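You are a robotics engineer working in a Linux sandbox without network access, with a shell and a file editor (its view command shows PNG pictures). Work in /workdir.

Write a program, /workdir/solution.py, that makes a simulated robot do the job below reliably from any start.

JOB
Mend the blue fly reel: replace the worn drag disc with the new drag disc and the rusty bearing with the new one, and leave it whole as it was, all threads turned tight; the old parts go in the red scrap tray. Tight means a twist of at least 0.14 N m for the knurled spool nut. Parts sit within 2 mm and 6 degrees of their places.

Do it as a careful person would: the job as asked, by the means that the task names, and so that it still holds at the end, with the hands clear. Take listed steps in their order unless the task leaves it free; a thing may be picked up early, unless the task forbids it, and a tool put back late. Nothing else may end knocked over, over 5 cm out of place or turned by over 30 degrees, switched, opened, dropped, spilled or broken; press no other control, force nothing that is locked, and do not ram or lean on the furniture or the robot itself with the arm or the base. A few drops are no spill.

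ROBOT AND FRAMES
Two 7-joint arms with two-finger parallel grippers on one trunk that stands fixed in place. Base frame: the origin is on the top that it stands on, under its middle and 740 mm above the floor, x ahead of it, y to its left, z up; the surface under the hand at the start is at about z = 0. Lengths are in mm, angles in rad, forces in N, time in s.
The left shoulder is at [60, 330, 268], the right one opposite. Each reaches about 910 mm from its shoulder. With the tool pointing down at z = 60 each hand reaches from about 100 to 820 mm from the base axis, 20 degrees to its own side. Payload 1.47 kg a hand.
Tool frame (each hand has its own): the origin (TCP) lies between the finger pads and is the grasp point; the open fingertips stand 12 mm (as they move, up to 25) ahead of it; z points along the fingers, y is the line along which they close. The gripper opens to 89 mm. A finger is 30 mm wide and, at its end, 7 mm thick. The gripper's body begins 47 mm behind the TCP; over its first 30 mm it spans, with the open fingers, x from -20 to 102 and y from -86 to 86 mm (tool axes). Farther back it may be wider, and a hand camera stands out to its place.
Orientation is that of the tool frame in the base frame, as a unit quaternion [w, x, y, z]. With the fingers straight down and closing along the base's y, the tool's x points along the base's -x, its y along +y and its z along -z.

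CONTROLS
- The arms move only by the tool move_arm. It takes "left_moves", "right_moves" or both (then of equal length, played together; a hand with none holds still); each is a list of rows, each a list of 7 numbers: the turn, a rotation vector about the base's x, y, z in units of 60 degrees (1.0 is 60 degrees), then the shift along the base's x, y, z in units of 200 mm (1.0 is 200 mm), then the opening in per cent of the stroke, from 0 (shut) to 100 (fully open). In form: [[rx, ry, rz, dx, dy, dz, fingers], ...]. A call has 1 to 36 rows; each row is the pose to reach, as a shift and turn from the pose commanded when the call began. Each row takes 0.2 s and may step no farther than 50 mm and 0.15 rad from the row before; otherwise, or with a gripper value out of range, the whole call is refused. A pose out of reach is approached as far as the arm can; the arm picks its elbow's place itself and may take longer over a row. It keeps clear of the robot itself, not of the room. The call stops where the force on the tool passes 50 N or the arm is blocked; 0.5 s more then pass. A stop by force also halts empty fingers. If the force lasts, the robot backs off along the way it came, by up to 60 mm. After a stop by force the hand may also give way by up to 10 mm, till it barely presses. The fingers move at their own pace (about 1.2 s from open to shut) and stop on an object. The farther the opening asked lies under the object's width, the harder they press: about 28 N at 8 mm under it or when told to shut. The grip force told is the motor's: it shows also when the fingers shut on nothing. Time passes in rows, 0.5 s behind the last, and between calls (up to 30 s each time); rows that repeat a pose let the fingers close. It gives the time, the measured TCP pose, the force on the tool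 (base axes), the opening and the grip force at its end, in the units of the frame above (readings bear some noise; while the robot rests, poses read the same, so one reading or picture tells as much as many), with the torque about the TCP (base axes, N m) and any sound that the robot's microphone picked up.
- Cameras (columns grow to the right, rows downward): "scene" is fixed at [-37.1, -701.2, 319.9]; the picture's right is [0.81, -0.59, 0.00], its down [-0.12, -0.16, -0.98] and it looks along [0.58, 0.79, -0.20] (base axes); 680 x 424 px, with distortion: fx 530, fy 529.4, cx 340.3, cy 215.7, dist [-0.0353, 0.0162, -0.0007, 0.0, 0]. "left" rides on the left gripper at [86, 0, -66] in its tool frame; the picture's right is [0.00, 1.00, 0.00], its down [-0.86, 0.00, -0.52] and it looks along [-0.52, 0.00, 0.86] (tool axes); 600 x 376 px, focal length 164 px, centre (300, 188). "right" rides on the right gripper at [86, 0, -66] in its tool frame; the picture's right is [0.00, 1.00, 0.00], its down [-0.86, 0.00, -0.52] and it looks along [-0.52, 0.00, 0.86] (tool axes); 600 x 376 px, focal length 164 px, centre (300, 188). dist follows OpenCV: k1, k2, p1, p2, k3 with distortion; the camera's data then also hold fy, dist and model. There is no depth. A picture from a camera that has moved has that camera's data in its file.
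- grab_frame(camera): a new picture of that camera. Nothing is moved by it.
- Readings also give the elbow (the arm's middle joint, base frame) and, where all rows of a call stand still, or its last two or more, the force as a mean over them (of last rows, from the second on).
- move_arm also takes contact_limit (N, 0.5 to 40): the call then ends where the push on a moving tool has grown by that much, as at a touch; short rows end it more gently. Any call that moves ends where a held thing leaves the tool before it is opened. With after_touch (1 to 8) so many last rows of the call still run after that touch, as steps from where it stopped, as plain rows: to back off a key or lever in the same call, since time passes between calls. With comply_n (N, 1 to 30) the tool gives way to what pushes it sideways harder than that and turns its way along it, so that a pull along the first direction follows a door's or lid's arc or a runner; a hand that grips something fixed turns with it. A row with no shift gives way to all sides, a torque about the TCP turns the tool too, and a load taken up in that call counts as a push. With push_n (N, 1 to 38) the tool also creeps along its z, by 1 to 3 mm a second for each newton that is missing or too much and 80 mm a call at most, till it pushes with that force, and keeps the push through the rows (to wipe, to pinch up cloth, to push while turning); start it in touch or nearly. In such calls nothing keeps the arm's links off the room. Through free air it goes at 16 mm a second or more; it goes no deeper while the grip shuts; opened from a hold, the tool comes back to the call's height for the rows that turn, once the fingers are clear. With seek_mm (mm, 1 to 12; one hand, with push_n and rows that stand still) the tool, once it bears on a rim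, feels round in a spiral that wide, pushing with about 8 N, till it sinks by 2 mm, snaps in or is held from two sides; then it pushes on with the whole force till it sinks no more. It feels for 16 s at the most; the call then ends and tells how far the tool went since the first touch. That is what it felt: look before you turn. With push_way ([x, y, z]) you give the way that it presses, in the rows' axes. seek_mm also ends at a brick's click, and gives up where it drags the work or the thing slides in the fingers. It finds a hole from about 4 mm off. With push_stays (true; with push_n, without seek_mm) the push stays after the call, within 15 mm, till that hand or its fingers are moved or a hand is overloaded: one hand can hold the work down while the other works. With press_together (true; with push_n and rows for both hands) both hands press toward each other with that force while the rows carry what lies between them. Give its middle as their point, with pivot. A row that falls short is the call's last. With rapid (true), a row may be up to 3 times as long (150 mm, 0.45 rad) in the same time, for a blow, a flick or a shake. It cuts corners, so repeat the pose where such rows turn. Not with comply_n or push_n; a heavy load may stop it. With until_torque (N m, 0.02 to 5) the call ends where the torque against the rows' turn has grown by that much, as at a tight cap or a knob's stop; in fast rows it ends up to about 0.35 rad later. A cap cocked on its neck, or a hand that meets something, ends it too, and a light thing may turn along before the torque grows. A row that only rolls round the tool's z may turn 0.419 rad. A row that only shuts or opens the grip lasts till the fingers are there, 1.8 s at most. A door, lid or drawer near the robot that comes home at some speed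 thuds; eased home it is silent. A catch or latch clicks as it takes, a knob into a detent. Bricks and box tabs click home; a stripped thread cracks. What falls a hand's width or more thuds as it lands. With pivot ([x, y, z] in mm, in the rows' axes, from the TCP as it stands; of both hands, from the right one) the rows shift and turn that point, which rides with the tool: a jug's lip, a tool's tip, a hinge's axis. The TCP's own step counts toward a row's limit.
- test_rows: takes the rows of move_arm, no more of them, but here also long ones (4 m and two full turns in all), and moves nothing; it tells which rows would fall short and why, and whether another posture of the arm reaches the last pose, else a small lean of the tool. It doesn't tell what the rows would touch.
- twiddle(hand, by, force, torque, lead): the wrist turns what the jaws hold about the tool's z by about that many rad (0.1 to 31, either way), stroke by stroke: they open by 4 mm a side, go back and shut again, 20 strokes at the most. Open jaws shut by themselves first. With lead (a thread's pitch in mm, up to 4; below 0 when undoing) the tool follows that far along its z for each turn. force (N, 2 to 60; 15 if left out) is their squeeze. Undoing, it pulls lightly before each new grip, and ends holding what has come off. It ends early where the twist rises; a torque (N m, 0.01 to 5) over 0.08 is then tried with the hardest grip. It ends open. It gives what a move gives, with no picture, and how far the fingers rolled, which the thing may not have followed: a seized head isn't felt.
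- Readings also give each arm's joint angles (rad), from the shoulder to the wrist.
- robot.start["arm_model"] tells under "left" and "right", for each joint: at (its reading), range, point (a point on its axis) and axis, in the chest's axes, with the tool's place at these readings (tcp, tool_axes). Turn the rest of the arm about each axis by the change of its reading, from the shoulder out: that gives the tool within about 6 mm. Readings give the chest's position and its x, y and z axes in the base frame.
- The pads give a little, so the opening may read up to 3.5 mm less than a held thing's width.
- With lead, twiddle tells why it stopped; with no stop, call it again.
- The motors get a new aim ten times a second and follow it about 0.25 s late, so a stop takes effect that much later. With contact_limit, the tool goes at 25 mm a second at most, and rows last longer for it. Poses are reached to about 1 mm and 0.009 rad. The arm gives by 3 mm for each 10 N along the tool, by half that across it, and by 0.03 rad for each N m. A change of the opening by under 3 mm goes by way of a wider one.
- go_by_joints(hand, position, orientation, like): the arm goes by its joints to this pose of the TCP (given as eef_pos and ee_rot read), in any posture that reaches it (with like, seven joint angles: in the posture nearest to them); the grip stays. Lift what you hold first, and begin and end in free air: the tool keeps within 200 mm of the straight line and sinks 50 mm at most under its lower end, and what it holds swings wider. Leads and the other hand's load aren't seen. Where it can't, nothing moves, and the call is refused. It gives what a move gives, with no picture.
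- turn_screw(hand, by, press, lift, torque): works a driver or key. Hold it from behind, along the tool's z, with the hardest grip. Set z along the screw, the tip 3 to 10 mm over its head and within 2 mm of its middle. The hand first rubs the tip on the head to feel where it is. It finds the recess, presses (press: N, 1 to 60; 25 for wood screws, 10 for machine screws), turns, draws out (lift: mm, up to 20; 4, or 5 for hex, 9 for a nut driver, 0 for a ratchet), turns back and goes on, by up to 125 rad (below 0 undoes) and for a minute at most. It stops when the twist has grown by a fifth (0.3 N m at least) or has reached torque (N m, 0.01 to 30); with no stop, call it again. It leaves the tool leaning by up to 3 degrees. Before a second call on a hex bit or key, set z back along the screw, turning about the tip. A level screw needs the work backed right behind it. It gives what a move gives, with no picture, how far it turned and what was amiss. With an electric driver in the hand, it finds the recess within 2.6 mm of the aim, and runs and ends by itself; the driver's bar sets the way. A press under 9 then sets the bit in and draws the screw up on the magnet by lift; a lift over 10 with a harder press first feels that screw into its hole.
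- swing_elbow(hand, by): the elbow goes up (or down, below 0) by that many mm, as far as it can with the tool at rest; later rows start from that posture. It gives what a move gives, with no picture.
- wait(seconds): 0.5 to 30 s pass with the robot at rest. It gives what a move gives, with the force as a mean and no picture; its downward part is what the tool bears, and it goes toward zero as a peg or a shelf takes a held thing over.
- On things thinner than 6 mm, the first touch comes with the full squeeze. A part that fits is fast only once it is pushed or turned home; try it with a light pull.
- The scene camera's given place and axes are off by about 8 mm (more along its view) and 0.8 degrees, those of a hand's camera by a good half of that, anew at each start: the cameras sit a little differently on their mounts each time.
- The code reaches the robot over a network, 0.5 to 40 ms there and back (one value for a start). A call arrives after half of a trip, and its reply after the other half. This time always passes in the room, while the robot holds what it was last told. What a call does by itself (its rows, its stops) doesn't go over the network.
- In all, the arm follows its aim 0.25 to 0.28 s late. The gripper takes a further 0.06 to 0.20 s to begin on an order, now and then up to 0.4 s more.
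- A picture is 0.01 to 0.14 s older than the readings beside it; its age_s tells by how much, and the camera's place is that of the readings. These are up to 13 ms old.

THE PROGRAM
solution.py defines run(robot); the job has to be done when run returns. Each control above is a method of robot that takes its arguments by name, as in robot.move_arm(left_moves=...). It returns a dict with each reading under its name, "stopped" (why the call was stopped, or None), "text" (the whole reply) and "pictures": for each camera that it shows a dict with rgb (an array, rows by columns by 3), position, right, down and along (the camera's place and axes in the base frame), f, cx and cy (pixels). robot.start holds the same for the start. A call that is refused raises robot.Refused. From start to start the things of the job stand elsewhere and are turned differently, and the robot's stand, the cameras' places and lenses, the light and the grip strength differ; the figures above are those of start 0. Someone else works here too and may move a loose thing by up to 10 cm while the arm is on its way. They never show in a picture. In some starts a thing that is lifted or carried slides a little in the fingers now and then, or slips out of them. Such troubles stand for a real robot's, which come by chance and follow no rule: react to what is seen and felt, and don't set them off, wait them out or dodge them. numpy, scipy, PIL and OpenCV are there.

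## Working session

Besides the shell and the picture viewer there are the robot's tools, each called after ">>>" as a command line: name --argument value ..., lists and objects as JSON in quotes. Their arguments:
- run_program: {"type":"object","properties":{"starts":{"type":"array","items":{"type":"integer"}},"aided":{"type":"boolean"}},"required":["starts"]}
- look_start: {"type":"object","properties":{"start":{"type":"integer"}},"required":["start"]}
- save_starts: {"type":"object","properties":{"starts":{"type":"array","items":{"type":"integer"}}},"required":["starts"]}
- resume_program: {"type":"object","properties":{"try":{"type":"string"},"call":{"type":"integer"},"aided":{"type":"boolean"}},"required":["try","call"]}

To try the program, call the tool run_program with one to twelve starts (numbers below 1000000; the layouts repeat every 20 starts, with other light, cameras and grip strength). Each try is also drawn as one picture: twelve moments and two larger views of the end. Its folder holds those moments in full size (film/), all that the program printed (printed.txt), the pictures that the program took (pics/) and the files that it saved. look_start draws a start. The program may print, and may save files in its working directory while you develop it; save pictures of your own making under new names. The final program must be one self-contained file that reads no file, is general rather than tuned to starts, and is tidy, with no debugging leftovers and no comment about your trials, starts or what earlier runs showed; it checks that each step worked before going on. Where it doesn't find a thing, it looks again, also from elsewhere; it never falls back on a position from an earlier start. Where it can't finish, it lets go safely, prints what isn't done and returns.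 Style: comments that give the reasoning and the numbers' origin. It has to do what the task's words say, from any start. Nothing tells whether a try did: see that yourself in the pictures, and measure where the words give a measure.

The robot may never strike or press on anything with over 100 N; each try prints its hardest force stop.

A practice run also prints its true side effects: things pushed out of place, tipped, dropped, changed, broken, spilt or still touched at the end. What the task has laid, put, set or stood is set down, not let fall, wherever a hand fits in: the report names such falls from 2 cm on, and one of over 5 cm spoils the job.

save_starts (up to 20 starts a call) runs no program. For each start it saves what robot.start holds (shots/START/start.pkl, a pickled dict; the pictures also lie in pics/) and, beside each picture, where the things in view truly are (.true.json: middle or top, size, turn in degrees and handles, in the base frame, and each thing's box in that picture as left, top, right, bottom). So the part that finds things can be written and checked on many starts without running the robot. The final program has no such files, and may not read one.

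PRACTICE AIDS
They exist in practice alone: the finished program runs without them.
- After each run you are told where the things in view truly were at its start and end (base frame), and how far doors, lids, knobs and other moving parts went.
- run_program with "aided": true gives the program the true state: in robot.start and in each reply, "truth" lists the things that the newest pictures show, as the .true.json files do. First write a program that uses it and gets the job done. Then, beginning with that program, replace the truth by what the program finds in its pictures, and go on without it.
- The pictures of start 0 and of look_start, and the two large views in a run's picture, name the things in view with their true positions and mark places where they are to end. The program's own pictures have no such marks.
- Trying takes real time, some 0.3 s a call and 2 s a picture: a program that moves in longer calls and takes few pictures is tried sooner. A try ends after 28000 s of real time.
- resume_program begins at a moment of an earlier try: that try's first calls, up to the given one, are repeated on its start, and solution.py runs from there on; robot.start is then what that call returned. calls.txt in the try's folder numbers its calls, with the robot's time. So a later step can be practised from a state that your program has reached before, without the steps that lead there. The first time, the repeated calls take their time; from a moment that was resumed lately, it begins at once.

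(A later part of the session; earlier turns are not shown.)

```bash
cd /workdir && cat src/10_head.py src/20_arm.py
```

```text
"""Mend the blue fly reel: swap its drag disc and its bearing.

The leaflet stacks the parts on the spindle in this order: drag disc (on a square seat), clutch
plate, bearing, spool, nut.  The program takes them off from the top, lays the good ones on free
table and the old ones in the tray, and builds the stack up again with the new ones.

Everything is found with the hand cameras, whose mounts are first calibrated on the reel.  A loose
thing is looked at again right before it is gripped, and each step is checked by the fingers'
opening, by the height at which the part bears, and in a picture.

Lengths are in mm, angles in rad, forces in N, all in the base frame unless said otherwise.
"""
from contextlib import suppress
from dataclasses import dataclass
from itertools import product
from typing import NamedTuple

import cv2
import numpy as np
from scipy import ndimage
from scipy.optimize import least_squares
from scipy.spatial.transform import Rotation

# The reel on its board, measured in pictures and by touch.  The reel's own frame has its origin on
# the spindle and its x towards the block that holds the reel's foot.
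BOARD_FRONT, BOARD_BACK, BOARD_HALF_WIDTH, BOARD_TOP = -62.0, 95.0, 85.0, 10.0
FRAME_INSIDE, FRAME_RADIUS, FRAME_FLOOR, FRAME_TOP = 45.5, 50.0, 25.0, 53.0
SPINDLE_RADIUS, SPINDLE_TOP = 4.0, 74.0
REEL_TOP = 78.0
SPOOL_FACE = 56.0
SPOOL_RING = 27.0             # radius of the blue line on the spool's face
HANDLE_ORBIT = 38.0           # from the spool's axis to its handle and its brass counterweight
HANDLE_WIDTH, HANDLE_TOP = 12.0, 76.0
THREAD_PITCH = 1.25
NUT_TORQUE = 0.23             # N m: the 0.14 asked for, plus four times the noise of the reading

TRAY_HALF = (70.0, 50.0)
TRAY_FLOOR, TRAY_RIM = 4.0, 22.0
LEAFLET_TOP = 265.0           # the tallest thing on the table

SHOULDER = (60.0, 330.0, 268.0)     # the left one
STROKE = 89.0                 # the gripper's full opening
FINGER_HALF = 15.0            # half of a finger's width
LEANS = np.radians(np.arange(-44, 67, 2))       # farther, the camera or the gripper's back meets the table
ARM_SPAN = 635.0              # shoulder to wrist: 649 by the arm model, less a margin
ARM_FOLD = 105.0              # their least level distance; from 40 more on, the elbow has to swing out
ARM_RADIUS = 55.0             # half the thickness of the elbow and the forearm
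WRIST_IN_TOOL = (-76.0, 247.0)      # from the TCP to the wrist: away from the shoulder, and back
OVER_LEAFLET = 330.0          # a TCP height at which even the held spool clears the leaflet
OVER_REEL = 87.0              # the height of whatever hangs lowest while the hand crosses the reel
CLEARANCE = 12.0              # under a part that is carried: the arm strays by up to half of that
CAMERA_OUT = 86.0             # from the tool's axis to the hand camera
MOUNT_SPREAD = np.array([3.0, 3.0, 7.0] + [0.008] * 3)      # how far that camera may sit off, as told

# Colours as ranges of lightness, warmth and greenness beside the grey table (see View).  They are
# wide enough for both the lamp's glare and the hand's shadow.
GREY = ((-1.2, 0.35), (-0.2, 0.3), (-0.09, 0.09))
WOOD = ((-0.4, 1.0), (0.22, 0.9), (0.0, 0.2))
CORK = ((-0.8, 1.2), (0.3, 1.1), (-0.04, 0.17))
BLUE = ((-2.5, 1.5), (-3.0, -0.35), (-0.2, 0.25))
SEAL = ((-0.6, 1.5), (-1.0, -0.03), (-0.3, 0.0))
STEEL = ((0.08, 2.0), (-0.4, 0.38), (-0.14, 0.06))
METAL = ((-0.35, 2.0), (-0.4, 0.42), (-0.14, 0.06))      # steel at a slant mirrors the room, not the lamp
RED = ((-1.5, 1.0), (0.6, 3.0), (-1.0, -0.22))
BRASS = ((-2.0, 1.5), (0.3, 3.0), (0.17, 1.0))
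RUST = ((-3.0, -0.15), (0.3, 1.6), (-0.26, 0.05))
WORN = ((-3.0, -0.35), (0.0, 0.8), (-0.12, 0.1))


class GiveUp(Exception):
    """The job cannot go on."""


class Setback(Exception):
    """A step did not work out; it can be tried again after a new look."""


class OutOfReach(Setback):
    """The working hand finds no way to a place."""


def unit(angle):
    return np.stack([np.cos(angle), np.sin(angle)], -1)


def angle_of(vector):
    return float(np.arctan2(vector[1], vector[0]))


def wrap(angle, period=2 * np.pi):
    return (angle + period / 2) % period - period / 2


def turned(points, angle):
    c, s = np.cos(angle), np.sin(angle)
    return np.asarray(points, float) @ np.array([[c, s], [-s, c]])


def at_height(xy, z):
    xy = np.asarray(xy, float)
    return np.concatenate([xy, np.broadcast_to(z, xy.shape[:-1])[..., None]], -1)


def length(vectors):
    return np.linalg.norm(vectors, axis=-1)


def from_lines(point, start, ends):
    """The distance of a point from the straight lines between a start and each of the ends."""
    ways = ends - start
    along = np.clip(ways @ (point - start) / (length(ways) ** 2 + 1), 0, 1)
    return length(start + ways * along[..., None] - point)


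def penalty(shortfalls):
    """The weighted sum of the amounts by which wishes are missed."""
    return sum(weight * np.maximum(shortfall, 0) for weight, shortfall in shortfalls)


def best(rated):
    """Of tuples that begin with a merit, the one with the greatest."""
    return max(rated, key=lambda found: found[0])


class Place(NamedTuple):
    """Where a thing lies on the table and how it is turned."""
    xy: np.ndarray
    yaw: float

    def to_base(self, points):
        return self.xy + turned(points, self.yaw)

    def box_distance(self, xy, half, middle=(0.0, 0.0)):
        """Distance of points from a rectangle that is given in this frame; negative inside."""
        beyond = np.abs(turned(xy - self.xy, -self.yaw) - middle) - half
        return length(np.maximum(beyond, 0)) + np.minimum(beyond.max(-1), 0)


def board_distance(reel, xy):
    return reel.box_distance(xy, ((BOARD_BACK - BOARD_FRONT) / 2, BOARD_HALF_WIDTH),
                             ((BOARD_BACK + BOARD_FRONT) / 2, 0.0))


class Band(NamedTuple):
    """A ring on a part's face, with the least share of it that a colour covers."""
    colour: tuple
    radii: tuple
    cover: float = 0.7
    shiny: bool = False       # whether the lamp's glare can wipe the colour out


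class Tube(NamedTuple):
    """A piece of a part's body."""
    inner: float
    outer: float
    bottom: float
    top: float


@dataclass(eq=False)
class Part:
    """A round part of the reel.  Its heights count from its own underside."""
    name: str
    edges: tuple              # radius and height of each circle that shows, from below round to the top
    tubes: tuple              # its body; the last is the piece that it is gripped by
    grip_height: float        # height of the fingertips when it is gripped
    seat: float               # z of its underside in the whole reel
    bands: tuple              # the colours by which it is known
    sides: tuple              # the colours of its underside and its top, however it lies
    period: float = 0.0       # the turn after which it sits the same again; 0 if any turn will do
    either_way: bool = False  # whether it may as well lie upside down
    on_spindle: bool = True
    xy: np.ndarray = None     # where it was last known to be
    level: float = 0.0        # z of its underside there
    yaw: float = 0.0          # how far it is turned from the way it sits in the reel

    def __post_init__(self):
        self.edges = np.array(self.edges, float)
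        outer = self.edges[:, 0] > 0.8 * self.edges[:, 0].max()
        self.outline = self.edges[outer]
        self.radius, self.face = self.outline.max(0)
        self.rings = self.edges[~outer & (self.edges[:, 1] == self.face), 0]
        self.width, self.height = 2 * self.tubes[-1].outer, self.tubes[-1].top

    @property
    def foot(self):
        return at_height(self.xy, self.level)


def reel_parts():
    """The five parts in the order in which they come off, and then the two new ones."""
    bearing = dict(tubes=(Tube(0, 11, 0, 7),), grip_height=1.3, seat=45.3, either_way=True)
    disc = dict(tubes=(Tube(0, 25, 0, 9),), grip_height=1.6, seat=25.0)
    return [
        Part("spool nut", ((4.5, 0), (14, 0), (13.8, 7.5), (11.6, 11.6)), (Tube(0, 14, 0, 12),),
             grip_height=3.0, seat=66.0, bands=(Band(BLUE, (0, 11)),), sides=(BLUE, BLUE)),
        Part("spool", ((4, 25), (29, 25), (29, 0), (45, 0), (42.5, 3), (49.5, 24), (49.5, 28), (28, 28), (26, 28),
                       (12.5, 38), (4, 38)),
             (Tube(29, 45, 0, 25), Tube(0, 49.5, 23, 28), Tube(0, 12.5, 28, 38)),
             grip_height=30.0, seat=28.0, bands=(Band(STEEL, (30, 48), 0.6),), sides=(METAL, METAL),
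             period=2 * np.pi),
        Part("rusty bearing", ((11, 0), (10.8, 6.6)), **bearing, bands=(Band(RUST, (5, 10)),), sides=(RUST, RUST)),
        Part("clutch plate", ((3.5, 0), (23.5, 0), (23.5, 2.6), (9.3, 11), (3.5, 11)),
             (Tube(0, 23.5, 0, 3), Tube(0, 9.35, 3, 11)),
             grip_height=4.8, seat=34.0, bands=(Band(BRASS, (11, 21), shiny=True),), sides=(BRASS, BRASS),
             period=2 * np.pi),
        Part("worn drag disc", ((25, 0), (24.3, 8.5)), **disc, bands=(Band(WORN, (13, 23)),), sides=(METAL, WORN)),
        Part("new drag disc", ((25, 0), (24.3, 8.5), (11, 8.5)), **disc, bands=(Band(CORK, (13, 23)),),
             sides=(METAL, CORK), period=np.pi / 2, on_spindle=False),
        Part("new bearing", ((3.6, 0), (5.9, 0), (8.4, 0), (11, 0), (10.8, 6.6), (8.4, 6.6), (5.9, 6.6), (3.6, 6.6)), **bearing,
             bands=(Band(SEAL, (6, 8.5), 0.4), Band(STEEL, (8.8, 10.3), 0.5)), sides=(METAL, METAL), on_spindle=False)]


# ------------------------------------------------------------------------------------------ arms

def tip_length(gap):
    """How far the fingertips stand ahead of the TCP: they swing on 55 mm links, 12 mm when open."""
    return np.sqrt(55.0 ** 2 - (gap / 2 - 8.9) ** 2) - 29.75


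class Pose(NamedTuple):
    """A tool pose with the fingers down.  The camera stands out towards heading, and a lean tips
    the fingers that way too, about the line along which they close."""
    xy: np.ndarray
    z: float
    heading: float
    lean: float = 0.0

    @property
    def position(self):
        return at_height(self.xy, self.z)

    @property
    def rotation(self):
        return Rotation.from_euler("ZXY", [self.heading, np.pi, self.lean])

    @property
    def wrist(self):
        return self.xy - WRIST_IN_TOOL[1] * np.sin(self.lean) * unit(self.heading)

    def at(self, z):
        return self._replace(z=z)


def finger_outline(pose, gap):
    """Points on the fingers and their links."""
    side = np.array([(x, gap / 2 + y, tip_length(gap) - back) for x in np.linspace(-FINGER_HALF, FINGER_HALF, 7)
                     for back, thick in ((0, 7), (8, 7), (17, 11), (28, 11), (42, 16), (52, 29), (62, 42))
                     for y in (0, thick)])
    return pose.position + pose.rotation.apply(np.vstack([side, side * [1, -1, 1]]))


def hand_outline(pose, gap):
    """The same and a net of points that runs from the wrist over the gripper's back, its front and
    the camera to the wrist again."""
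    side = np.array([(-45, 45, -270), (-35, 35, -150), (-55, 20, -81), (-35, 50, -47), (15, 25, -47),
                     (60, 25, -47), (100, 25, -67), (35, 35, -150), (45, 45, -270)])
    side = np.linspace(side[:-1], side[1:], 5)
    body = np.linspace(side, side * [1, -1, 1], 7).reshape(-1, 3)
    return np.vstack([finger_outline(pose, gap), pose.position + pose.rotation.apply(body)])


class Hand:
    """One arm.  Rows count from the commanded pose, which the readings only give to about 1 mm,
    so the hand keeps its own estimate of it: the aim."""

    def __init__(self, robot, side, readings):
        self.robot, self.side, self.readings = robot, side, readings
        self.sign = 1 if side == "left" else -1
        self.shoulder = np.array([SHOULDER[0], SHOULDER[1] * self.sign])
        self.opening = STROKE
        self.mount = np.zeros(6)      # the camera's error: shift and turn in its own axes
        self.barred = []              # places that it turned out not to get to
        self.aim_position, self.aim_rotation = self.position, self.rotation

    def read(self, name):
        return self.readings[f"{self.side}_{name}"]

    @property
    def position(self):
        return np.array(self.read("eef_pos"), float)

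    @property
    def rotation(self):
        return Rotation.from_quat(np.roll(self.read("ee_rot"), -1))

    @property
    def gap(self):
        return self.read("finger_gap")

    @property
    def pose(self):
        """The measured pose, its heading counted from the arm's own direction as the wrist is."""
        xy, x_axis = self.position[:2], self.rotation.apply([1, 0, 0])
        near = self.azimuth(xy) + self.sign * self.read("joint angles")[6] / 2
        return Pose(xy, self.position[2], near + wrap(angle_of(x_axis) - near), np.arcsin(x_axis[2]))

    def azimuth(self, xy):
        return angle_of(xy - self.shoulder)

    def distance(self, xy):
        return length(xy - self.shoulder)

    def wrist_reach(self, xy, lean):
        return self.distance(xy) + turned(WRIST_IN_TOOL, lean)[0]

    def ceiling(self, xy, lean=0.0):
        """The greatest TCP height over xy that the arm spans, or -inf if it spans none."""
        wrist, up = self.wrist_reach(xy, lean), turned(WRIST_IN_TOOL, lean)[1]
        return SHOULDER[2] - up + np.sqrt(ARM_SPAN ** 2 - wrist ** 2) if ARM_FOLD < wrist < ARM_SPAN else -np.inf

    def leans(self, xy, z):
        """The four least leans with which the hand gets to a place: outward where the arm is too
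        short, inward where it does not fold far enough."""
        leans = np.radians([0, 6, 10, 14, 18, 22, 26, 30]) * np.sign(self.distance(xy) - 450)
        return [lean for lean in leans if self.ceiling(xy, lean) >= z][:4]

    def crowding(self, xy):
        """How much the trunk and the other arm are in the way of this one reaching to places."""
        from_trunk, from_other = from_lines(np.zeros(2), self.shoulder, xy), length(xy - self.shoulder * [1, -1])
        return penalty(((3, 120 - from_trunk), (3, 270 - from_other), (20, 200 - from_other)))

    def strain(self, xy):
        """How ill places suit this arm.  Far out it is stretched; close in, the elbow swings out
        backwards, where a wall may be."""
        reach = self.distance(xy)
        return (self.crowding(xy) + penalty((30, 60 - length(xy - place)) for place in self.barred)
                + penalty(((1, reach - 600), (10, reach - 670), (2, 330 - reach), (10, 215 - reach))))

    def call(self, control, **arguments):
        """Runs a control that leaves the commanded pose wherever the tool ended."""
        reply = getattr(self.robot, control)(**arguments)
        self.readings.update(reply)
        self.aim_position, self.aim_rotation = self.position, self.rotation
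        return reply

    def row(self, turn=(0, 0, 0), shift=(0, 0, 0)):
        return [*np.divide(turn, np.pi / 3), *np.divide(shift, 200), np.clip(100 * self.opening / STROKE, 0, 100)]

    def rows(self, poses):
        rows, before = [], np.zeros(3)
        for pose in poses:
            turn = (pose.rotation * self.aim_rotation.inv()).as_rotvec()
            if length(turn - before) > np.pi:       # go on past half a turn, not back round
                turn -= 2 * np.pi * turn / length(turn)
            before = turn
            rows.append(self.row(turn, pose.position - self.aim_position))
        return np.array(rows)

    def move(self, rows, **options):
        return self.call("move_arm", **{f"{self.side}_moves": np.array(rows).tolist()}, **options)

    def play(self, poses, **options):
        """Moves through the poses.  Tells whether the hand got to the last one unhindered."""
        for first in range(0, len(poses), 20):
            piece = poses[first:first + 20]
            rows = self.rows(piece)
            # A tool that was left askew may need several rows to get onto the path.
            count = int(max(length(rows[0, :3]) / 0.14, length(rows[0, 3:6]) / 0.245)) + 1
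            lead_in = np.linspace(rows[0] * [0, 0, 0, 0, 0, 0, 1], rows[0], count, endpoint=False)[1:]
            if self.move([*lead_in, *rows], **options)["stopped"]:
                return False
            if length(self.position - piece[-1].position) > 3:      # a swinging elbow makes the tool lag
                self.call("wait", seconds=1.0)
            miss = self.position - piece[-1].position
            twist = (self.rotation * piece[-1].rotation.inv()).as_rotvec()
            if length(miss) > 12 or length(twist) > 0.06:
                return False
            if length(miss) < 3:      # the arm's error has a mean of zero: what stays is the aim's
                self.aim_position = piece[-1].position + 0.3 * miss
                self.aim_rotation = Rotation.from_rotvec(0.3 * twist) * piece[-1].rotation
        return True

    def nudge(self, shift=(0.0, 0.0, 0.0)):
        """One row that only shifts the tool, or only moves the fingers."""
        position, rotation = self.aim_position + shift, self.aim_rotation
        self.move([self.row(shift=shift)])
        if length(position - self.position) < 5:        # else it was out of reach
            self.aim_position, self.aim_rotation = position, rotation

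    def set_gap(self, opening):
        self.opening = opening
        self.nudge()

    def press(self, force, turn=0.0, rows=2, **options):
        """Pushes along the fingers with a force while turning about the vertical."""
        self.move([self.row((0, 0, turn * k / rows)) for k in range(1, rows + 1)], push_n=force, **options)

    def path(self, start, *goals, step=36.0):
        """Poses from start through the goals, on arcs about the shoulder: these keep clear of
        the arm's own base and keep the wrist within its range."""
        def polar(pose):
            return np.array([self.distance(pose.xy), self.azimuth(pose.xy), *pose[1:]])
        poses = []
        for a, b in zip(map(polar, (start, *goals)), map(polar, goals)):
            change = b - a
            way = length([change[0], change[1] * max(a[0], b[0]), change[2]])
            count = int(max(way / step, length(change[3:]) / 0.12)) + 1     # a row may turn 0.15
            for k in range(1, count + 1):
                reach, azimuth, *rest = a + change * k / count
                poses.append(Pose(self.shoulder + reach * unit(azimuth), *rest))
        return poses

    def go(self, goal, step=36.0, **options):
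        now = self.pose
        goal = goal._replace(heading=now.heading + wrap(goal.heading - now.heading))
        return self.play(self.path(now, goal, step=step), **options)

    def settle(self, goal, tolerance=0.5):
        """Brings the measured TCP onto the goal.  The arm moves in steps of about 1 mm, so if it
        does not hit the tolerance soon, twice that will do."""
        for allowed in np.linspace(tolerance, 2 * tolerance, 7):
            miss = goal.position - self.position
            if length(miss * [1, 1, 0.6]) < allowed:
                return
            self.nudge(0.6 * miss)

    def test(self, poses):
        """What the robot has against a path; empty if nothing."""
        sample = [poses[i] for i in np.unique(np.linspace(len(poses) - 1, 0, 30).astype(int))]
        text = self.robot.test_rows(**{f"{self.side}_moves": self.rows(sample).tolist()})["text"]
        return "" if "every row is in reach" in text else text

    def skeleton(self, angles):
        """A point on each joint's axis and that axis; behind them the TCP and the tool's axes."""
        model = self.robot.start["arm_model"][self.side]
        points = np.array([*model["point"], model["tcp"]]) + [0, 0, SHOULDER[2]]
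        axes = np.array([*model["axis"], *model["tool_axes"]])
        for k, change in enumerate(angles - model["at"]):
            turn = Rotation.from_rotvec(change * axes[k]).as_matrix().T
            points[k:], axes[k:] = points[k] + (points[k:] - points[k]) @ turn, axes[k:] @ turn
        return points, axes

    def forearms(self, poses):
        """Points in the elbow and the forearm for each pose of a path.  The arm follows the tool
        with the least turning of those joints that are not at their stops."""
        angles, found = np.array(self.read("joint angles")), []
        least, most = np.transpose(self.robot.start["arm_model"][self.side]["range"])
        for pose in poses:
            free = np.ones(7, bool)
            for _ in range(2):
                points, axes = self.skeleton(angles)
                rates = np.hstack([np.cross(axes[:7], points[7] - points[:7]) / 300, axes[:7]]).T * free
                miss = [*(pose.position - points[7]) / 300, *(pose.rotation * Rotation.from_matrix(axes[7:])).as_rotvec()]
                angles = np.clip(angles + np.linalg.pinv(rates, 0.02) @ miss, least, most)
                free = (least < angles) & (angles < most)
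            forearm = (points[3] - points[4]) @ axes[4] * axes[4]
            found.append([*points[3] + np.outer((-45, 45), axes[3]), *points[4] + np.outer(np.linspace(0.1, 1, 5), forearm)])
        return np.array(found)

    @property
    def winding(self):
        """How far the upper arm or the forearm has crept round about its own length."""
        return np.abs(self.read("joint angles")[2:5:2]).max()

    def raise_elbow(self):
        """As the wrist turns, the elbow creeps out sideways and down."""
        aside = turned(self.read("elbow")[:2] - self.shoulder, -self.azimuth(self.pose.wrist))[1]
        if abs(aside) > 100:
            with suppress(self.robot.Refused):
                self.call("swing_elbow", hand=self.side, by=300)

    def unwind(self):
        """Takes the same pose in the plain posture, if it can: in one plane, with the elbow up."""
        like = [-self.sign * self.azimuth(self.pose.xy), 0.0, 0.0, 1.6, 0.0, 1.6, 0.0]
        with suppress(self.robot.Refused):
            self.call("go_by_joints", hand=self.side, position=self.read("eef_pos"),
                      orientation=self.read("ee_rot"), like=like)

    def rest_pose(self):
        """High enough for the other arm to work underneath, and inside the shoulders' width."""
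        azimuth = -0.09 * self.sign
        return Pose(self.shoulder + 360.0 * unit(azimuth), 500.0, azimuth)

    def look(self):
        """A picture may be older than the pose beside it, so the arm comes to rest first."""
        self.readings.update(self.robot.wait(seconds=0.5))
        return View(self.robot.grab_frame(camera=self.side)["pictures"][self.side], self)
```

```bash
cd /workdir && cat src/30_view.py src/40_find.py src/45_lie.py
```

```text
# -------------------------------------------------------------------------------------- pictures

class View:
    """A hand camera's picture.  Its colours are kept as logarithms relative to the table nearby,
    which takes out light and colour cast: lightness, warmth (red over blue) and greenness."""

    def __init__(self, picture, hand):
        self.hand, self.picture = hand, picture
        self.rgb = np.asarray(picture["rgb"], np.float32)
        axes = np.array([picture["right"], picture["down"], picture["along"]], float).T
        self.given_axes = Rotation.from_matrix(axes).as_matrix()
        self.centre = np.array([picture["cx"], picture["cy"]]) - 0.5
        red, green, blue = np.log(self.rgb + 6).transpose(2, 0, 1)
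        self.colours = np.dstack([(red + green + blue) / 3, red - blue, green - (red + blue) / 2])
        self.glare = np.float32(self.rgb[..., 1] > 248)
        self.table = self.bare_table()
        self.warmth = cv2.GaussianBlur(red - blue, (0, 0), 2.0)
        weight = self.table[..., None] + np.float32(1e-6)
        sums = np.dstack([self.colours * weight, weight])
        sums = ndimage.uniform_filter(sums, (91, 91, 1)) + 0.05 * sums.mean((0, 1))
        self.colours -= sums[..., :3] / sums[..., 3:]

    def bare_table(self):
        """The pixels of the table: large, smooth and grey.  Paper is greyish too, but it is cut
        into small pieces by its print, and lighter."""
        smooth = cv2.GaussianBlur(self.colours, (0, 0), 1.3)
        slope = np.sqrt(sum(np.gradient(smooth, axis=k) ** 2 for k in (0, 1)).sum(-1))
        light, warm, green = smooth.transpose(2, 0, 1)
        grey = (slope < 0.035) & (np.abs(warm - 0.15) < 0.32) & (np.abs(green) < 0.1) & (light > 3.5)
        grey[305:] = False            # the gripper's own grey body
        labels, count = ndimage.label(ndimage.binary_opening(grey, iterations=2))
        if count == 0:
            return labels > 0
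        sizes = np.bincount(labels.ravel())
        lightness = np.bincount(labels.ravel(), light.ravel()) / np.maximum(sizes, 1)
        sizes[0] = 0
        return ((sizes > 6000) & (np.abs(lightness - lightness[sizes.argmax()]) < 0.3))[labels]

    @property
    def position(self):
        return self.picture["position"] + self.given_axes @ self.hand.mount[:3]

    def project(self, points):
        """Columns and rows of points; far outside the picture for points behind the camera."""
        axes = self.given_axes @ cv2.Rodrigues(self.hand.mount[3:])[0]
        seen = (points - self.position) @ axes
        ahead = seen[..., 2:]
        return np.where(ahead > 1, self.centre + self.picture["f"] * seen[..., :2] / np.maximum(ahead, 1), -1e4)

    def shows(self, point):
        return (np.abs(self.project(point) - self.centre) < self.centre - 15).all()

    def pixel_size(self, point):
        return np.maximum((point - self.position) @ self.given_axes[:, 2], 60.0) / self.picture["f"]

    def sample(self, image, points):
        """The image's values at a two-dimensional array of points."""
        return sample_pixels(image, self.project(points))

    def coloured(self, band, points):
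        """How well each of the points shows a band's colour."""
        return np.maximum(match(self.sample(self.colours, points), band.colour),
                          band.shiny * self.sample(self.glare, points))


def match(colours, colour):
    """How well each of the colours fits a range of colour, from 0 to 1."""
    low, high = np.float32(colour).T
    inside = np.minimum(colours - low, high - colours) / np.float32([0.2, 0.15, 0.06])
    return np.clip(inside.min(-1) + 0.5, 0, 1)


def sample_pixels(image, pixels):
    return cv2.remap(np.float32(image), np.float32(np.clip(pixels, -1e4, 1e4)), None, cv2.INTER_LINEAR)


def grid(middle, half, cell):
    """A square of xy points; its rows run along x and its columns along y."""
    steps = np.arange(-int(half / cell), int(half / cell) + 1) * cell
    return middle + np.stack(np.meshgrid(steps, steps, indexing="ij"), -1)


def rays(count):
    return unit(np.arange(count) * 2 * np.pi / count)


def ring_mean(field, inner, outer, cell):
    """For each cell of a grid, the field's mean over a ring round it."""
    radii = length(grid(0.0, outer + cell, cell))
    kernel = np.clip(np.minimum(radii - inner, outer - radii) / cell + 0.5, 0, 1)
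    return cv2.filter2D(field, -1, kernel / kernel.sum(), borderType=cv2.BORDER_CONSTANT)


def board_outline(count=24):
    """Points on the edge of the board's top, in the reel's frame, and their outward directions."""
    corners = np.array([(BOARD_FRONT, -1), (BOARD_BACK, -1), (BOARD_BACK, 1), (BOARD_FRONT, 1)])
    corners[:, 1] *= BOARD_HALF_WIDTH
    sides = np.roll(corners, -1, 0) - corners
    points = (corners[:, None] + np.linspace(0.04, 0.96, count)[:, None] * sides[:, None]).reshape(-1, 2)
    outward = np.repeat(turned(sides / length(sides)[:, None], -np.pi / 2), count, 0)
    open_to_view = (outward[:, 0] < 0.5) | (np.abs(points[:, 1]) > 60)      # the block hides the rest
    return points[open_to_view], outward[open_to_view]


def fit_board(view, near, reach, yaws):
    """The place within reach, and with one of the turns, where the board's edge shows best, and
    as a merit the share of that edge at which the wood ends."""
    points, outward = board_outline()
    middles, wood = grid(near, reach, 1.5).reshape(-1, 1, 2), match(view.colours, WOOD)
    rated = []
    for yaw in yaws:
        inside, outside = (view.sample(wood, at_height(middles + turned(points + k * outward, yaw), BOARD_TOP))
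                           for k in (-3, 3))
        step = (inside - outside).mean(1)
        rated.append((step.max(), Place(middles[step.argmax(), 0], yaw)))
    return best(rated)


def spot_reel(view):
    """The reel to a few mm, and a merit: a blue nut, with wood and then table round it.  The nut
    stands off the board's middle, so the board's outline gives the reel's turn."""
    cell = 3.0
    cells = grid(view.position[:2], 1.4 * view.position[2], cell)
    blue = view.sample(match(view.colours, BLUE), at_height(cells, REEL_TOP - 5))
    merit = ((ring_mean(blue, 0, 13, cell) - ring_mean(blue, 20, 32, cell))
             * ring_mean(view.sample(match(view.colours, WOOD), at_height(cells, BOARD_TOP)), 60, 85, cell)
             * ring_mean(view.sample(view.table, at_height(cells, 0.0)), 110, 130, cell))
    merit, reel = fit_board(view, cells.reshape(-1, 2)[merit.argmax()], 5.0, np.radians(np.arange(-180, 180, 2)))
    whole = view.shows(at_height(reel.xy + BOARD_HALF_WIDTH * rays(12), REEL_TOP))
    return merit if whole else merit / 2, reel      # with the nut out of the picture, the blue stem passes for it


def trace_reel(view, reel, reach):
    """Finds the board's edge and the spool's blue line within reach pixels of where they belong.
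    Gives their points in the reel's frame, the pixels found, and the directions across them."""
    steps = np.arange(-reach - 2, reach + 2.1, 0.25)
    woodiness = view.rgb[..., 0] - 0.5 * view.rgb[..., 2]
    redness = np.log(view.rgb[..., 0] + 8)
    found = []
    for (points, outward), z, image, order in ((board_outline(), BOARD_TOP, -woodiness, 1),
                                               ((SPOOL_RING * rays(48), rays(48)), SPOOL_FACE, redness, 2)):
        pixels, beside = (view.project(at_height(reel.to_base(p), z))
                          for p in (points, points + 0.1 * turned(outward, np.pi / 2)))
        across = turned(beside - pixels, np.pi / 2) / length(beside - pixels)[:, None]
        profiles = sample_pixels(image, pixels[:, None] + steps[:, None] * across[:, None])
        strength = ndimage.gaussian_filter1d(profiles, 3, order=order)
        peak = strength[:, 8:-8].argmax(1) + 8
        before, top, after = (strength[np.arange(len(peak)), peak + k] for k in (-1, 0, 1))
        offset = steps[peak] + 0.125 * (before - after) / np.minimum(before - 2 * top + after, -1e-9)
        clear = (top >= np.maximum(before, after)) & (top > 0.3 * np.median(top))
        found.append((at_height(points, z)[clear], (pixels + offset[:, None] * across)[clear], across[clear]))
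    return [np.concatenate(column) for column in zip(*found)]


def calibrate(hand, views, reel):
    """Fits the reel's place and the camera's mount to views from several sides.  A wrong mount
    makes the reel seem to move with the hand, which is what tells the two apart.  Gives the place
    and the least number of points that fit in any one view."""
    def misfits(values):
        hand.mount = values[3:] * MOUNT_SPREAD
        place = Place(values[:2], values[2])
        return [((view.project(at_height(place.to_base(points[:, :2]), points[:, 2])) - pixels) * across).sum(1)
                for view, (points, pixels, across) in zip(views, traces)]

    def first_fit(view, forward):
        hand.mount = np.array([0.0, 0.0, forward, 0.0, 0.0, 0.0])
        return fit_board(view, reel.xy, 30.0, reel.yaw + np.radians(np.arange(-4, 5)))

    # The mount is least sure along the view, where it changes the size at which the board shows.
    forward = max(MOUNT_SPREAD[2] * np.linspace(-3, 3, 9), key=lambda forward: first_fit(views[-1], forward)[0])
    places = [first_fit(view, forward)[1] for view in views]
    values = np.array([*places[0].xy, places[0].yaw, *hand.mount / MOUNT_SPREAD])
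    for reach in (5, 3, 2, 1.5):
        traces = [trace_reel(view, place, reach) for view, place in zip(views, places)]
        values = least_squares(lambda values: np.concatenate([*misfits(values), 0.2 * values[3:]]), values,
                               loss="soft_l1" if reach == 5 else "cauchy", f_scale=reach / 8, x_scale="jac").x
        places = [Place(values[:2], values[2])] * len(views)
    return places[0], min((np.abs(misfit) < 0.4).sum() for misfit in misfits(values))


def spot_tray(view):
    """The tray's place, if the whole of it is in view.  Its footprint is where the picture is red
    both at the table's height and at the rim's."""
    cell = 2.0
    cells = grid(view.position[:2], 1.4 * view.position[2], cell)
    red = ndimage.binary_fill_holes(ndimage.binary_closing(match(view.colours, RED) > 0.5, iterations=2))
    footprint = np.minimum(*(view.sample(red, at_height(cells, z)) for z in (TRAY_FLOOR, TRAY_RIM))) > 0.5
    labels, count = ndimage.label(footprint)
    if count == 0:
        return None
    largest = labels == np.bincount(labels[footprint]).argmax()
    middle, sides, angle = cv2.minAreaRect(np.float32(cells[largest]))
    if np.abs(np.sort(sides)[::-1] / 2 - TRAY_HALF).max() > 7:
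        return None
    return Place(np.array(middle), np.radians(angle + 90 * (sides[1] > sides[0])))


def edge_steps(view, part, feet, askew=0.0, beyond=0.0):
    """The colour steps across a part's outline and rings, if its underside were at each of the
    feet.  The outline is, on each side, the edge that the camera sees farthest out."""
    around, edges, middle = rays(48), np.array(part.outline), feet.mean(0)
    camera = view.position - middle
    outermost = edges[((edges[:, :1] - around @ camera[:2]) / (camera[2] - edges[:, 1:])).argmax(0)]
    circles = [at_height(outermost[:, :1] * around, outermost[:, 1])]
    circles += [at_height(radius * around, part.face) for radius in (edges[-1, 0], *part.rings)]
    pixel = view.pixel_size(middle)
    step = at_height(0.7 * pixel * turned(around, askew), 0.0)
    origins = feet[:, None] + at_height(beyond * pixel * around, 0.0)
    return np.stack([length(view.sample(view.rgb, origins + circle + step)
                            - view.sample(view.rgb, origins + circle - step)) for circle in circles], 1)


def fit_part(view, part, foot, reach):
    """Shifts a part's foot sideways by up to reach, till its edges fit."""
    coarse = 0.7 * view.pixel_size(foot)
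    for half, cell in ((reach, coarse), (coarse, coarse / 6)):
        feet = foot + at_height(grid(0.0, half, cell).reshape(-1, 2), 0.0)
        foot = feet[np.sqrt(edge_steps(view, part, feet) + 5).mean((1, 2)).argmax()]
    return foot


def likeness(view, part, foot, sectors=slice(0, 4)):
    """From 0 to 1: how much of a round outline shows there, with the part's colours inside it and,
    if it lies on the table, grey outside.  Corners and shadows pass for half of a part, so of
    eight sectors the four worst count, unless others are asked for."""
    def shares(band, z):
        points = foot + at_height(np.linspace(*band.radii, 5)[:, None, None] * rays(48), z)
        return view.coloured(band, points).reshape(5, 8, 6).mean((0, 2)) / band.cover

    across, along, farther = (edge_steps(view, part, foot[None], *how)[0, 0]
                              for how in ((0.0, 0.0), (np.pi / 2, 0.0), (0.0, 2.0)))
    merits = np.clip((across - np.maximum(1.2 * along, 0.8 * farther)) / 4, 0, 1).reshape(8, 6).mean(1)
    for band in part.bands:
        merits *= np.minimum(shares(band, part.face), 1)
    if foot[2] == 0:
        beside = part.radius + part.face / 2
        merits *= min(shares(Band(GREY, (beside + 2, beside + 10), 0.6), 0.0).mean(), 1)
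    return float(np.sort(merits)[sectors].mean())


def spot_part(view, part, level_at):
    """The places in view that look most like the part, each as its likeness and its foot."""
    cell = max(1.5, view.position[2] / 200)
    cells = grid(view.position[:2], 1.4 * view.position[2], cell)
    level = level_at(cells)
    band = part.bands[0]
    coloured = view.coloured(band, at_height(cells, level + part.face))
    merit = ring_mean(coloured, *band.radii, cell) - ring_mean(coloured, part.radius + 2, part.radius + 9, cell)
    # A part on the table has table round it, unlike its picture on the leaflet.
    bare = ring_mean(view.sample(view.table, at_height(cells, 0.0)), part.radius + 14, part.radius + 26, cell)
    merit[(level == 0) & (bare < 0.4)] = 0
    peaks = np.argwhere((merit == ndimage.maximum_filter(merit, int(2 * part.radius / cell))) & (merit > 0.12))
    feet = [fit_part(view, part, at_height(cells[peak], level[peak]), 3 + part.radius / 6)
            for peak in sorted(map(tuple, peaks), key=lambda peak: -merit[peak])[:5]]
    return sorted(((likeness(view, part, foot), foot) for foot in feet), key=lambda pair: -pair[0])


def square_turn(view, disc):
    """The direction of the sides of a disc's square hole.  The hole's corners reach into the
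    steel hub, four times in a round."""
    angles = np.arange(72) * 2 * np.pi / 72
    hole, corners, hub = (view.sample(view.rgb[..., 2], disc.foot + at_height(
        np.linspace(*radii, 6)[:, None, None] * unit(angles), 7.0)) for radii in ((1, 4.5), (6.5, 9), (9, 10)))
    wave = (corners * np.exp(4j * angles)).mean() * np.sign(hub.mean() - hole.mean())
    return np.angle(wave) / 4


def spool_turn(view, spool):
    """The direction of the spool's black handle, which has the brass counterweight opposite."""
    angles = np.radians(np.arange(360))
    across = np.linspace(-3, 3, 5)[:, None, None]
    weight = view.sample(view.colours[..., 2], spool.foot + at_height(
        -(HANDLE_ORBIT + across) * unit(angles), spool.face + 3)).mean(0)
    handle = np.mean([view.sample(view.colours[..., 0], spool.foot + at_height(
        (HANDLE_ORBIT + across) * unit(angles), spool.face + up)) for up in (4, 10, 16)], (0, 1))
    return angles[ndimage.gaussian_filter1d(3 * weight - handle, 4, mode="wrap").argmax()]


# ------------------------------------------------------------------------- parts that lie anyhow

SURE_LIE = 0.14               # the part itself gets a merit of 0.15 to 1, other shapes under 0.12


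class Lie(NamedTuple):
    """How a part lies, and how well the pictures agree with that."""
    merit: float
    middle: np.ndarray        # halfway between its underside and its face
    axis: np.ndarray


def directions(vectors):
    return vectors / length(vectors)[..., None]


def spokes(axes, count):
    """Directions all round each of the axes."""
    first = directions(np.cross(axes, [0.36, 0.48, 0.8]))       # any slanting direction will do
    return rays(count) @ np.stack([first, np.cross(axes, first)], -2)


def edge_field(view, blur):
    """Per pixel, a vector at twice the angle of the colour's slope.  Its length is about one on
    any edge that stands out from the grain, however faint or strong."""
    logs = cv2.GaussianBlur(np.log(view.rgb + 25), (0, 0), 0.6)
    squares = (np.gradient(logs, axis=1) + 1j * np.gradient(logs, axis=0)) ** 2
    field = squares.sum(-1) / (2 * ndimage.gaussian_filter(np.abs(squares).sum(-1), 1.5) + 0.002)
    return ndimage.gaussian_filter(np.dstack([field.real, field.imag]), (blur, blur, 0)) * np.hypot(1, blur)


def edge_match(field, pixels, courses):
    """How well an edge shows at each of the pixels that runs the given way there."""
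    slopes = sample_pixels(field, pixels.reshape(len(pixels), -1, 2)).reshape(pixels.shape) @ [1, 1j]
    return np.clip(-(slopes * courses.conj() / courses).real, -0.3, 1)


def lie_merits(clues, part, bench, middles, axes):
    """How well pictures agree with the part lying with each of the middles and axes: the share of
    its circles that shows, with its colour inside.  Arrays run over guesses, circles and points;
    directions in a picture are complex numbers."""
    around = spokes(axes, 20)[:, None]
    middles, axes = middles[:, None, None], axes[:, None, None]
    radii, heights = part.edges.T[..., None]
    points = middles + radii[..., None] * around + (heights[..., None] - part.face / 2) * axes
    facets = directions(np.diff([part.edges[0] * [0, 1], *part.edges, part.edges[-1] * [0, 1]], axis=0)).T[..., None]
    ring = radii < part.outline[:, 0].min()
    total = witnesses = 0.0
    for view, field, colours in clues:
        # A point counts by its length in the picture: fully on the silhouette, by half on a crease.
        # The rings on a face run together at a flat angle, so there they count for little.
        sight = directions(view.position - points)
        out, up = (sight * around).sum(-1), (sight * axes).sum(-1)
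        facing = np.array([out * rise - up * run for run, rise in (facets[:, :-1], facets[:, 1:])])
        pixels = view.project(points)
        chords = (np.roll(pixels, 1, 2) - np.roll(pixels, -1, 2)) @ [1, 1j] + 1e-6
        weights = np.abs(chords) * np.clip(6 * facing.max(0), 0, 1) * np.where(facing.min(0) > 0, 0.5, 1)
        weights *= np.sqrt(part.radius / radii) * np.where(ring, np.minimum(1.4 * np.abs(up), 1) ** 2, 1)
        # A ring that is missing counts against the guess, which tells the two faces apart.
        shown = weights * (edge_match(field, pixels, chords) - 0.25 * ring)
        # What shows on one side only counts for less, or any straight edge would do.
        outward = directions(pixels - view.project(middles) + 1e-6) @ [1, 1j]
        across = 1j * chords / np.abs(chords)
        across *= np.sign((across * outward.conj()).real)
        evidence = shown.sum((1, 2)) - 0.5 * np.abs((shown * across).sum((1, 2)))
        # Unlike a strip, a part that is seen edge on has two ends.
        wide = directions(np.cross(view.position - middles, axes)) * [[[1]], [[-1]]]
        core = middles + part.face * axes * [[-0.3], [0], [0.4]]
        ends = [view.project(core + radius * wide) for radius in (part.outline[:, 0].min(), part.radius)]
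        ended = [edge_match(field, end, (end - view.project(core)) @ [1j, -1] + 1e-6).mean((1, 2)) for end in ends]
        evidence *= np.clip(0.25 + 1.6 * np.maximum(*ended), 0.25, 1)
        girth = np.sqrt(np.maximum((weights * ~ring).sum((1, 2)), 1)
                        * 4 * np.pi * part.radius / view.pixel_size(middles[:, 0, 0]))
        side = np.sign(up[:, :1, :1, None])
        face = middles + 0.7 * part.radius * around + 0.4 * side * part.face * axes
        underside, top = view.sample(colours, face[:, 0]).mean(1).T
        coloured = np.minimum(0.2 + np.where(side.ravel() > 0, top, underside), 1)
        unhidden = bench.clearance(middles[:, 0] + sight[:, 0, :1] * [[25], [45]], part).min(1) > -2
        total += unhidden * coloured * evidence / girth
        witnesses += unhidden
    # The part is neither sunk into other things nor afloat in the air.
    clearance = bench.clearance(points[:, :, ::2], part)
    sunk, afloat = np.clip(-1 - clearance, 0, 2).mean((1, 2)), np.maximum(clearance.min((1, 2)) - 5, 0) / 10
    return total / np.maximum(witnesses, 0.65 * len(clues)) * np.maximum(1 - sunk - afloat, 0.25)


def find_lie(views, part, around, reach, bench, ruled_out):
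    """How the part lies within reach of a place.  Guesses are drawn where it could rest and where
    its colour and some edge show.  The best of them are bred, in ever sharper pictures."""
    random, count, scale = np.random.default_rng(0), 16000, max(part.radius / 25, 1)
    colours = [np.dstack([np.maximum(match(view.colours, side), view.glare) * ~view.table for side in part.sides])
               for view in views]
    xy = around + random.uniform(-reach, reach, (300, 400, 2))
    low, high = (bench.relief(xy, part, within) for within in (-5, part.radius))
    middles = at_height(xy, random.uniform(low + part.face / 2 - 2, high + part.radius))
    chance = 1e-9 + np.all([bench.lookup(bench.from_tall, xy) > 0,
                            *(length(xy - place) > 35 for place in ruled_out)], 0)
    for view, colour in zip(views, colours):
        size = 0.5 * part.radius / view.pixel_size(at_height(around, 0.0))
        coloured, edged = (ndimage.gaussian_filter(sign, size)
                           for sign in (colour.max(-1), length(edge_field(view, 0.0)) ** 2))
        chance *= (view.sample(coloured * np.minimum(edged, 0.03), middles) + 1e-3) ** (3 / len(views))
    middles = random.choice(middles.reshape(-1, 3), count, p=(chance / chance.sum()).ravel())
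    axes = directions(random.normal(size=middles.shape))
    for blur, keep, young, spread in ((1.5, count, 1, 0), (1.5, 500, 12, 2.5), (1, 160, 20, 2), (1, 50, 30, 1.5),
                                      (0.5, 20, 50, 1), (0, 8, 80, 0.6), (0, 3, 100, 0.3), (0, 1, 100, 0.15)):
        clues = [(view, edge_field(view, blur * scale), colour) for view, colour in zip(views, colours)]
        shifts, tips = spread * scale * random.normal(size=(2, keep, young, 3))
        shifts[:, 0] = tips[:, 0] = 0
        middles = middles[:keep, None] + shifts
        axes = directions(axes[:keep, None] + 1.5 * tips / part.radius)
        axes[:, 1::4] *= -1
        batches = zip(*(np.array_split(a.reshape(-1, 3), keep * young // 500 + 1) for a in (middles, axes)))
        merits = np.concatenate([lie_merits(clues, part, bench, *batch) for batch in batches]).reshape(keep, young)
        order = np.argsort(-merits.max(1))
        middles, axes = (a[order, merits.argmax(1)[order]] for a in (middles, axes))
    return Lie(merits.max(), middles[0], axes[0])
```

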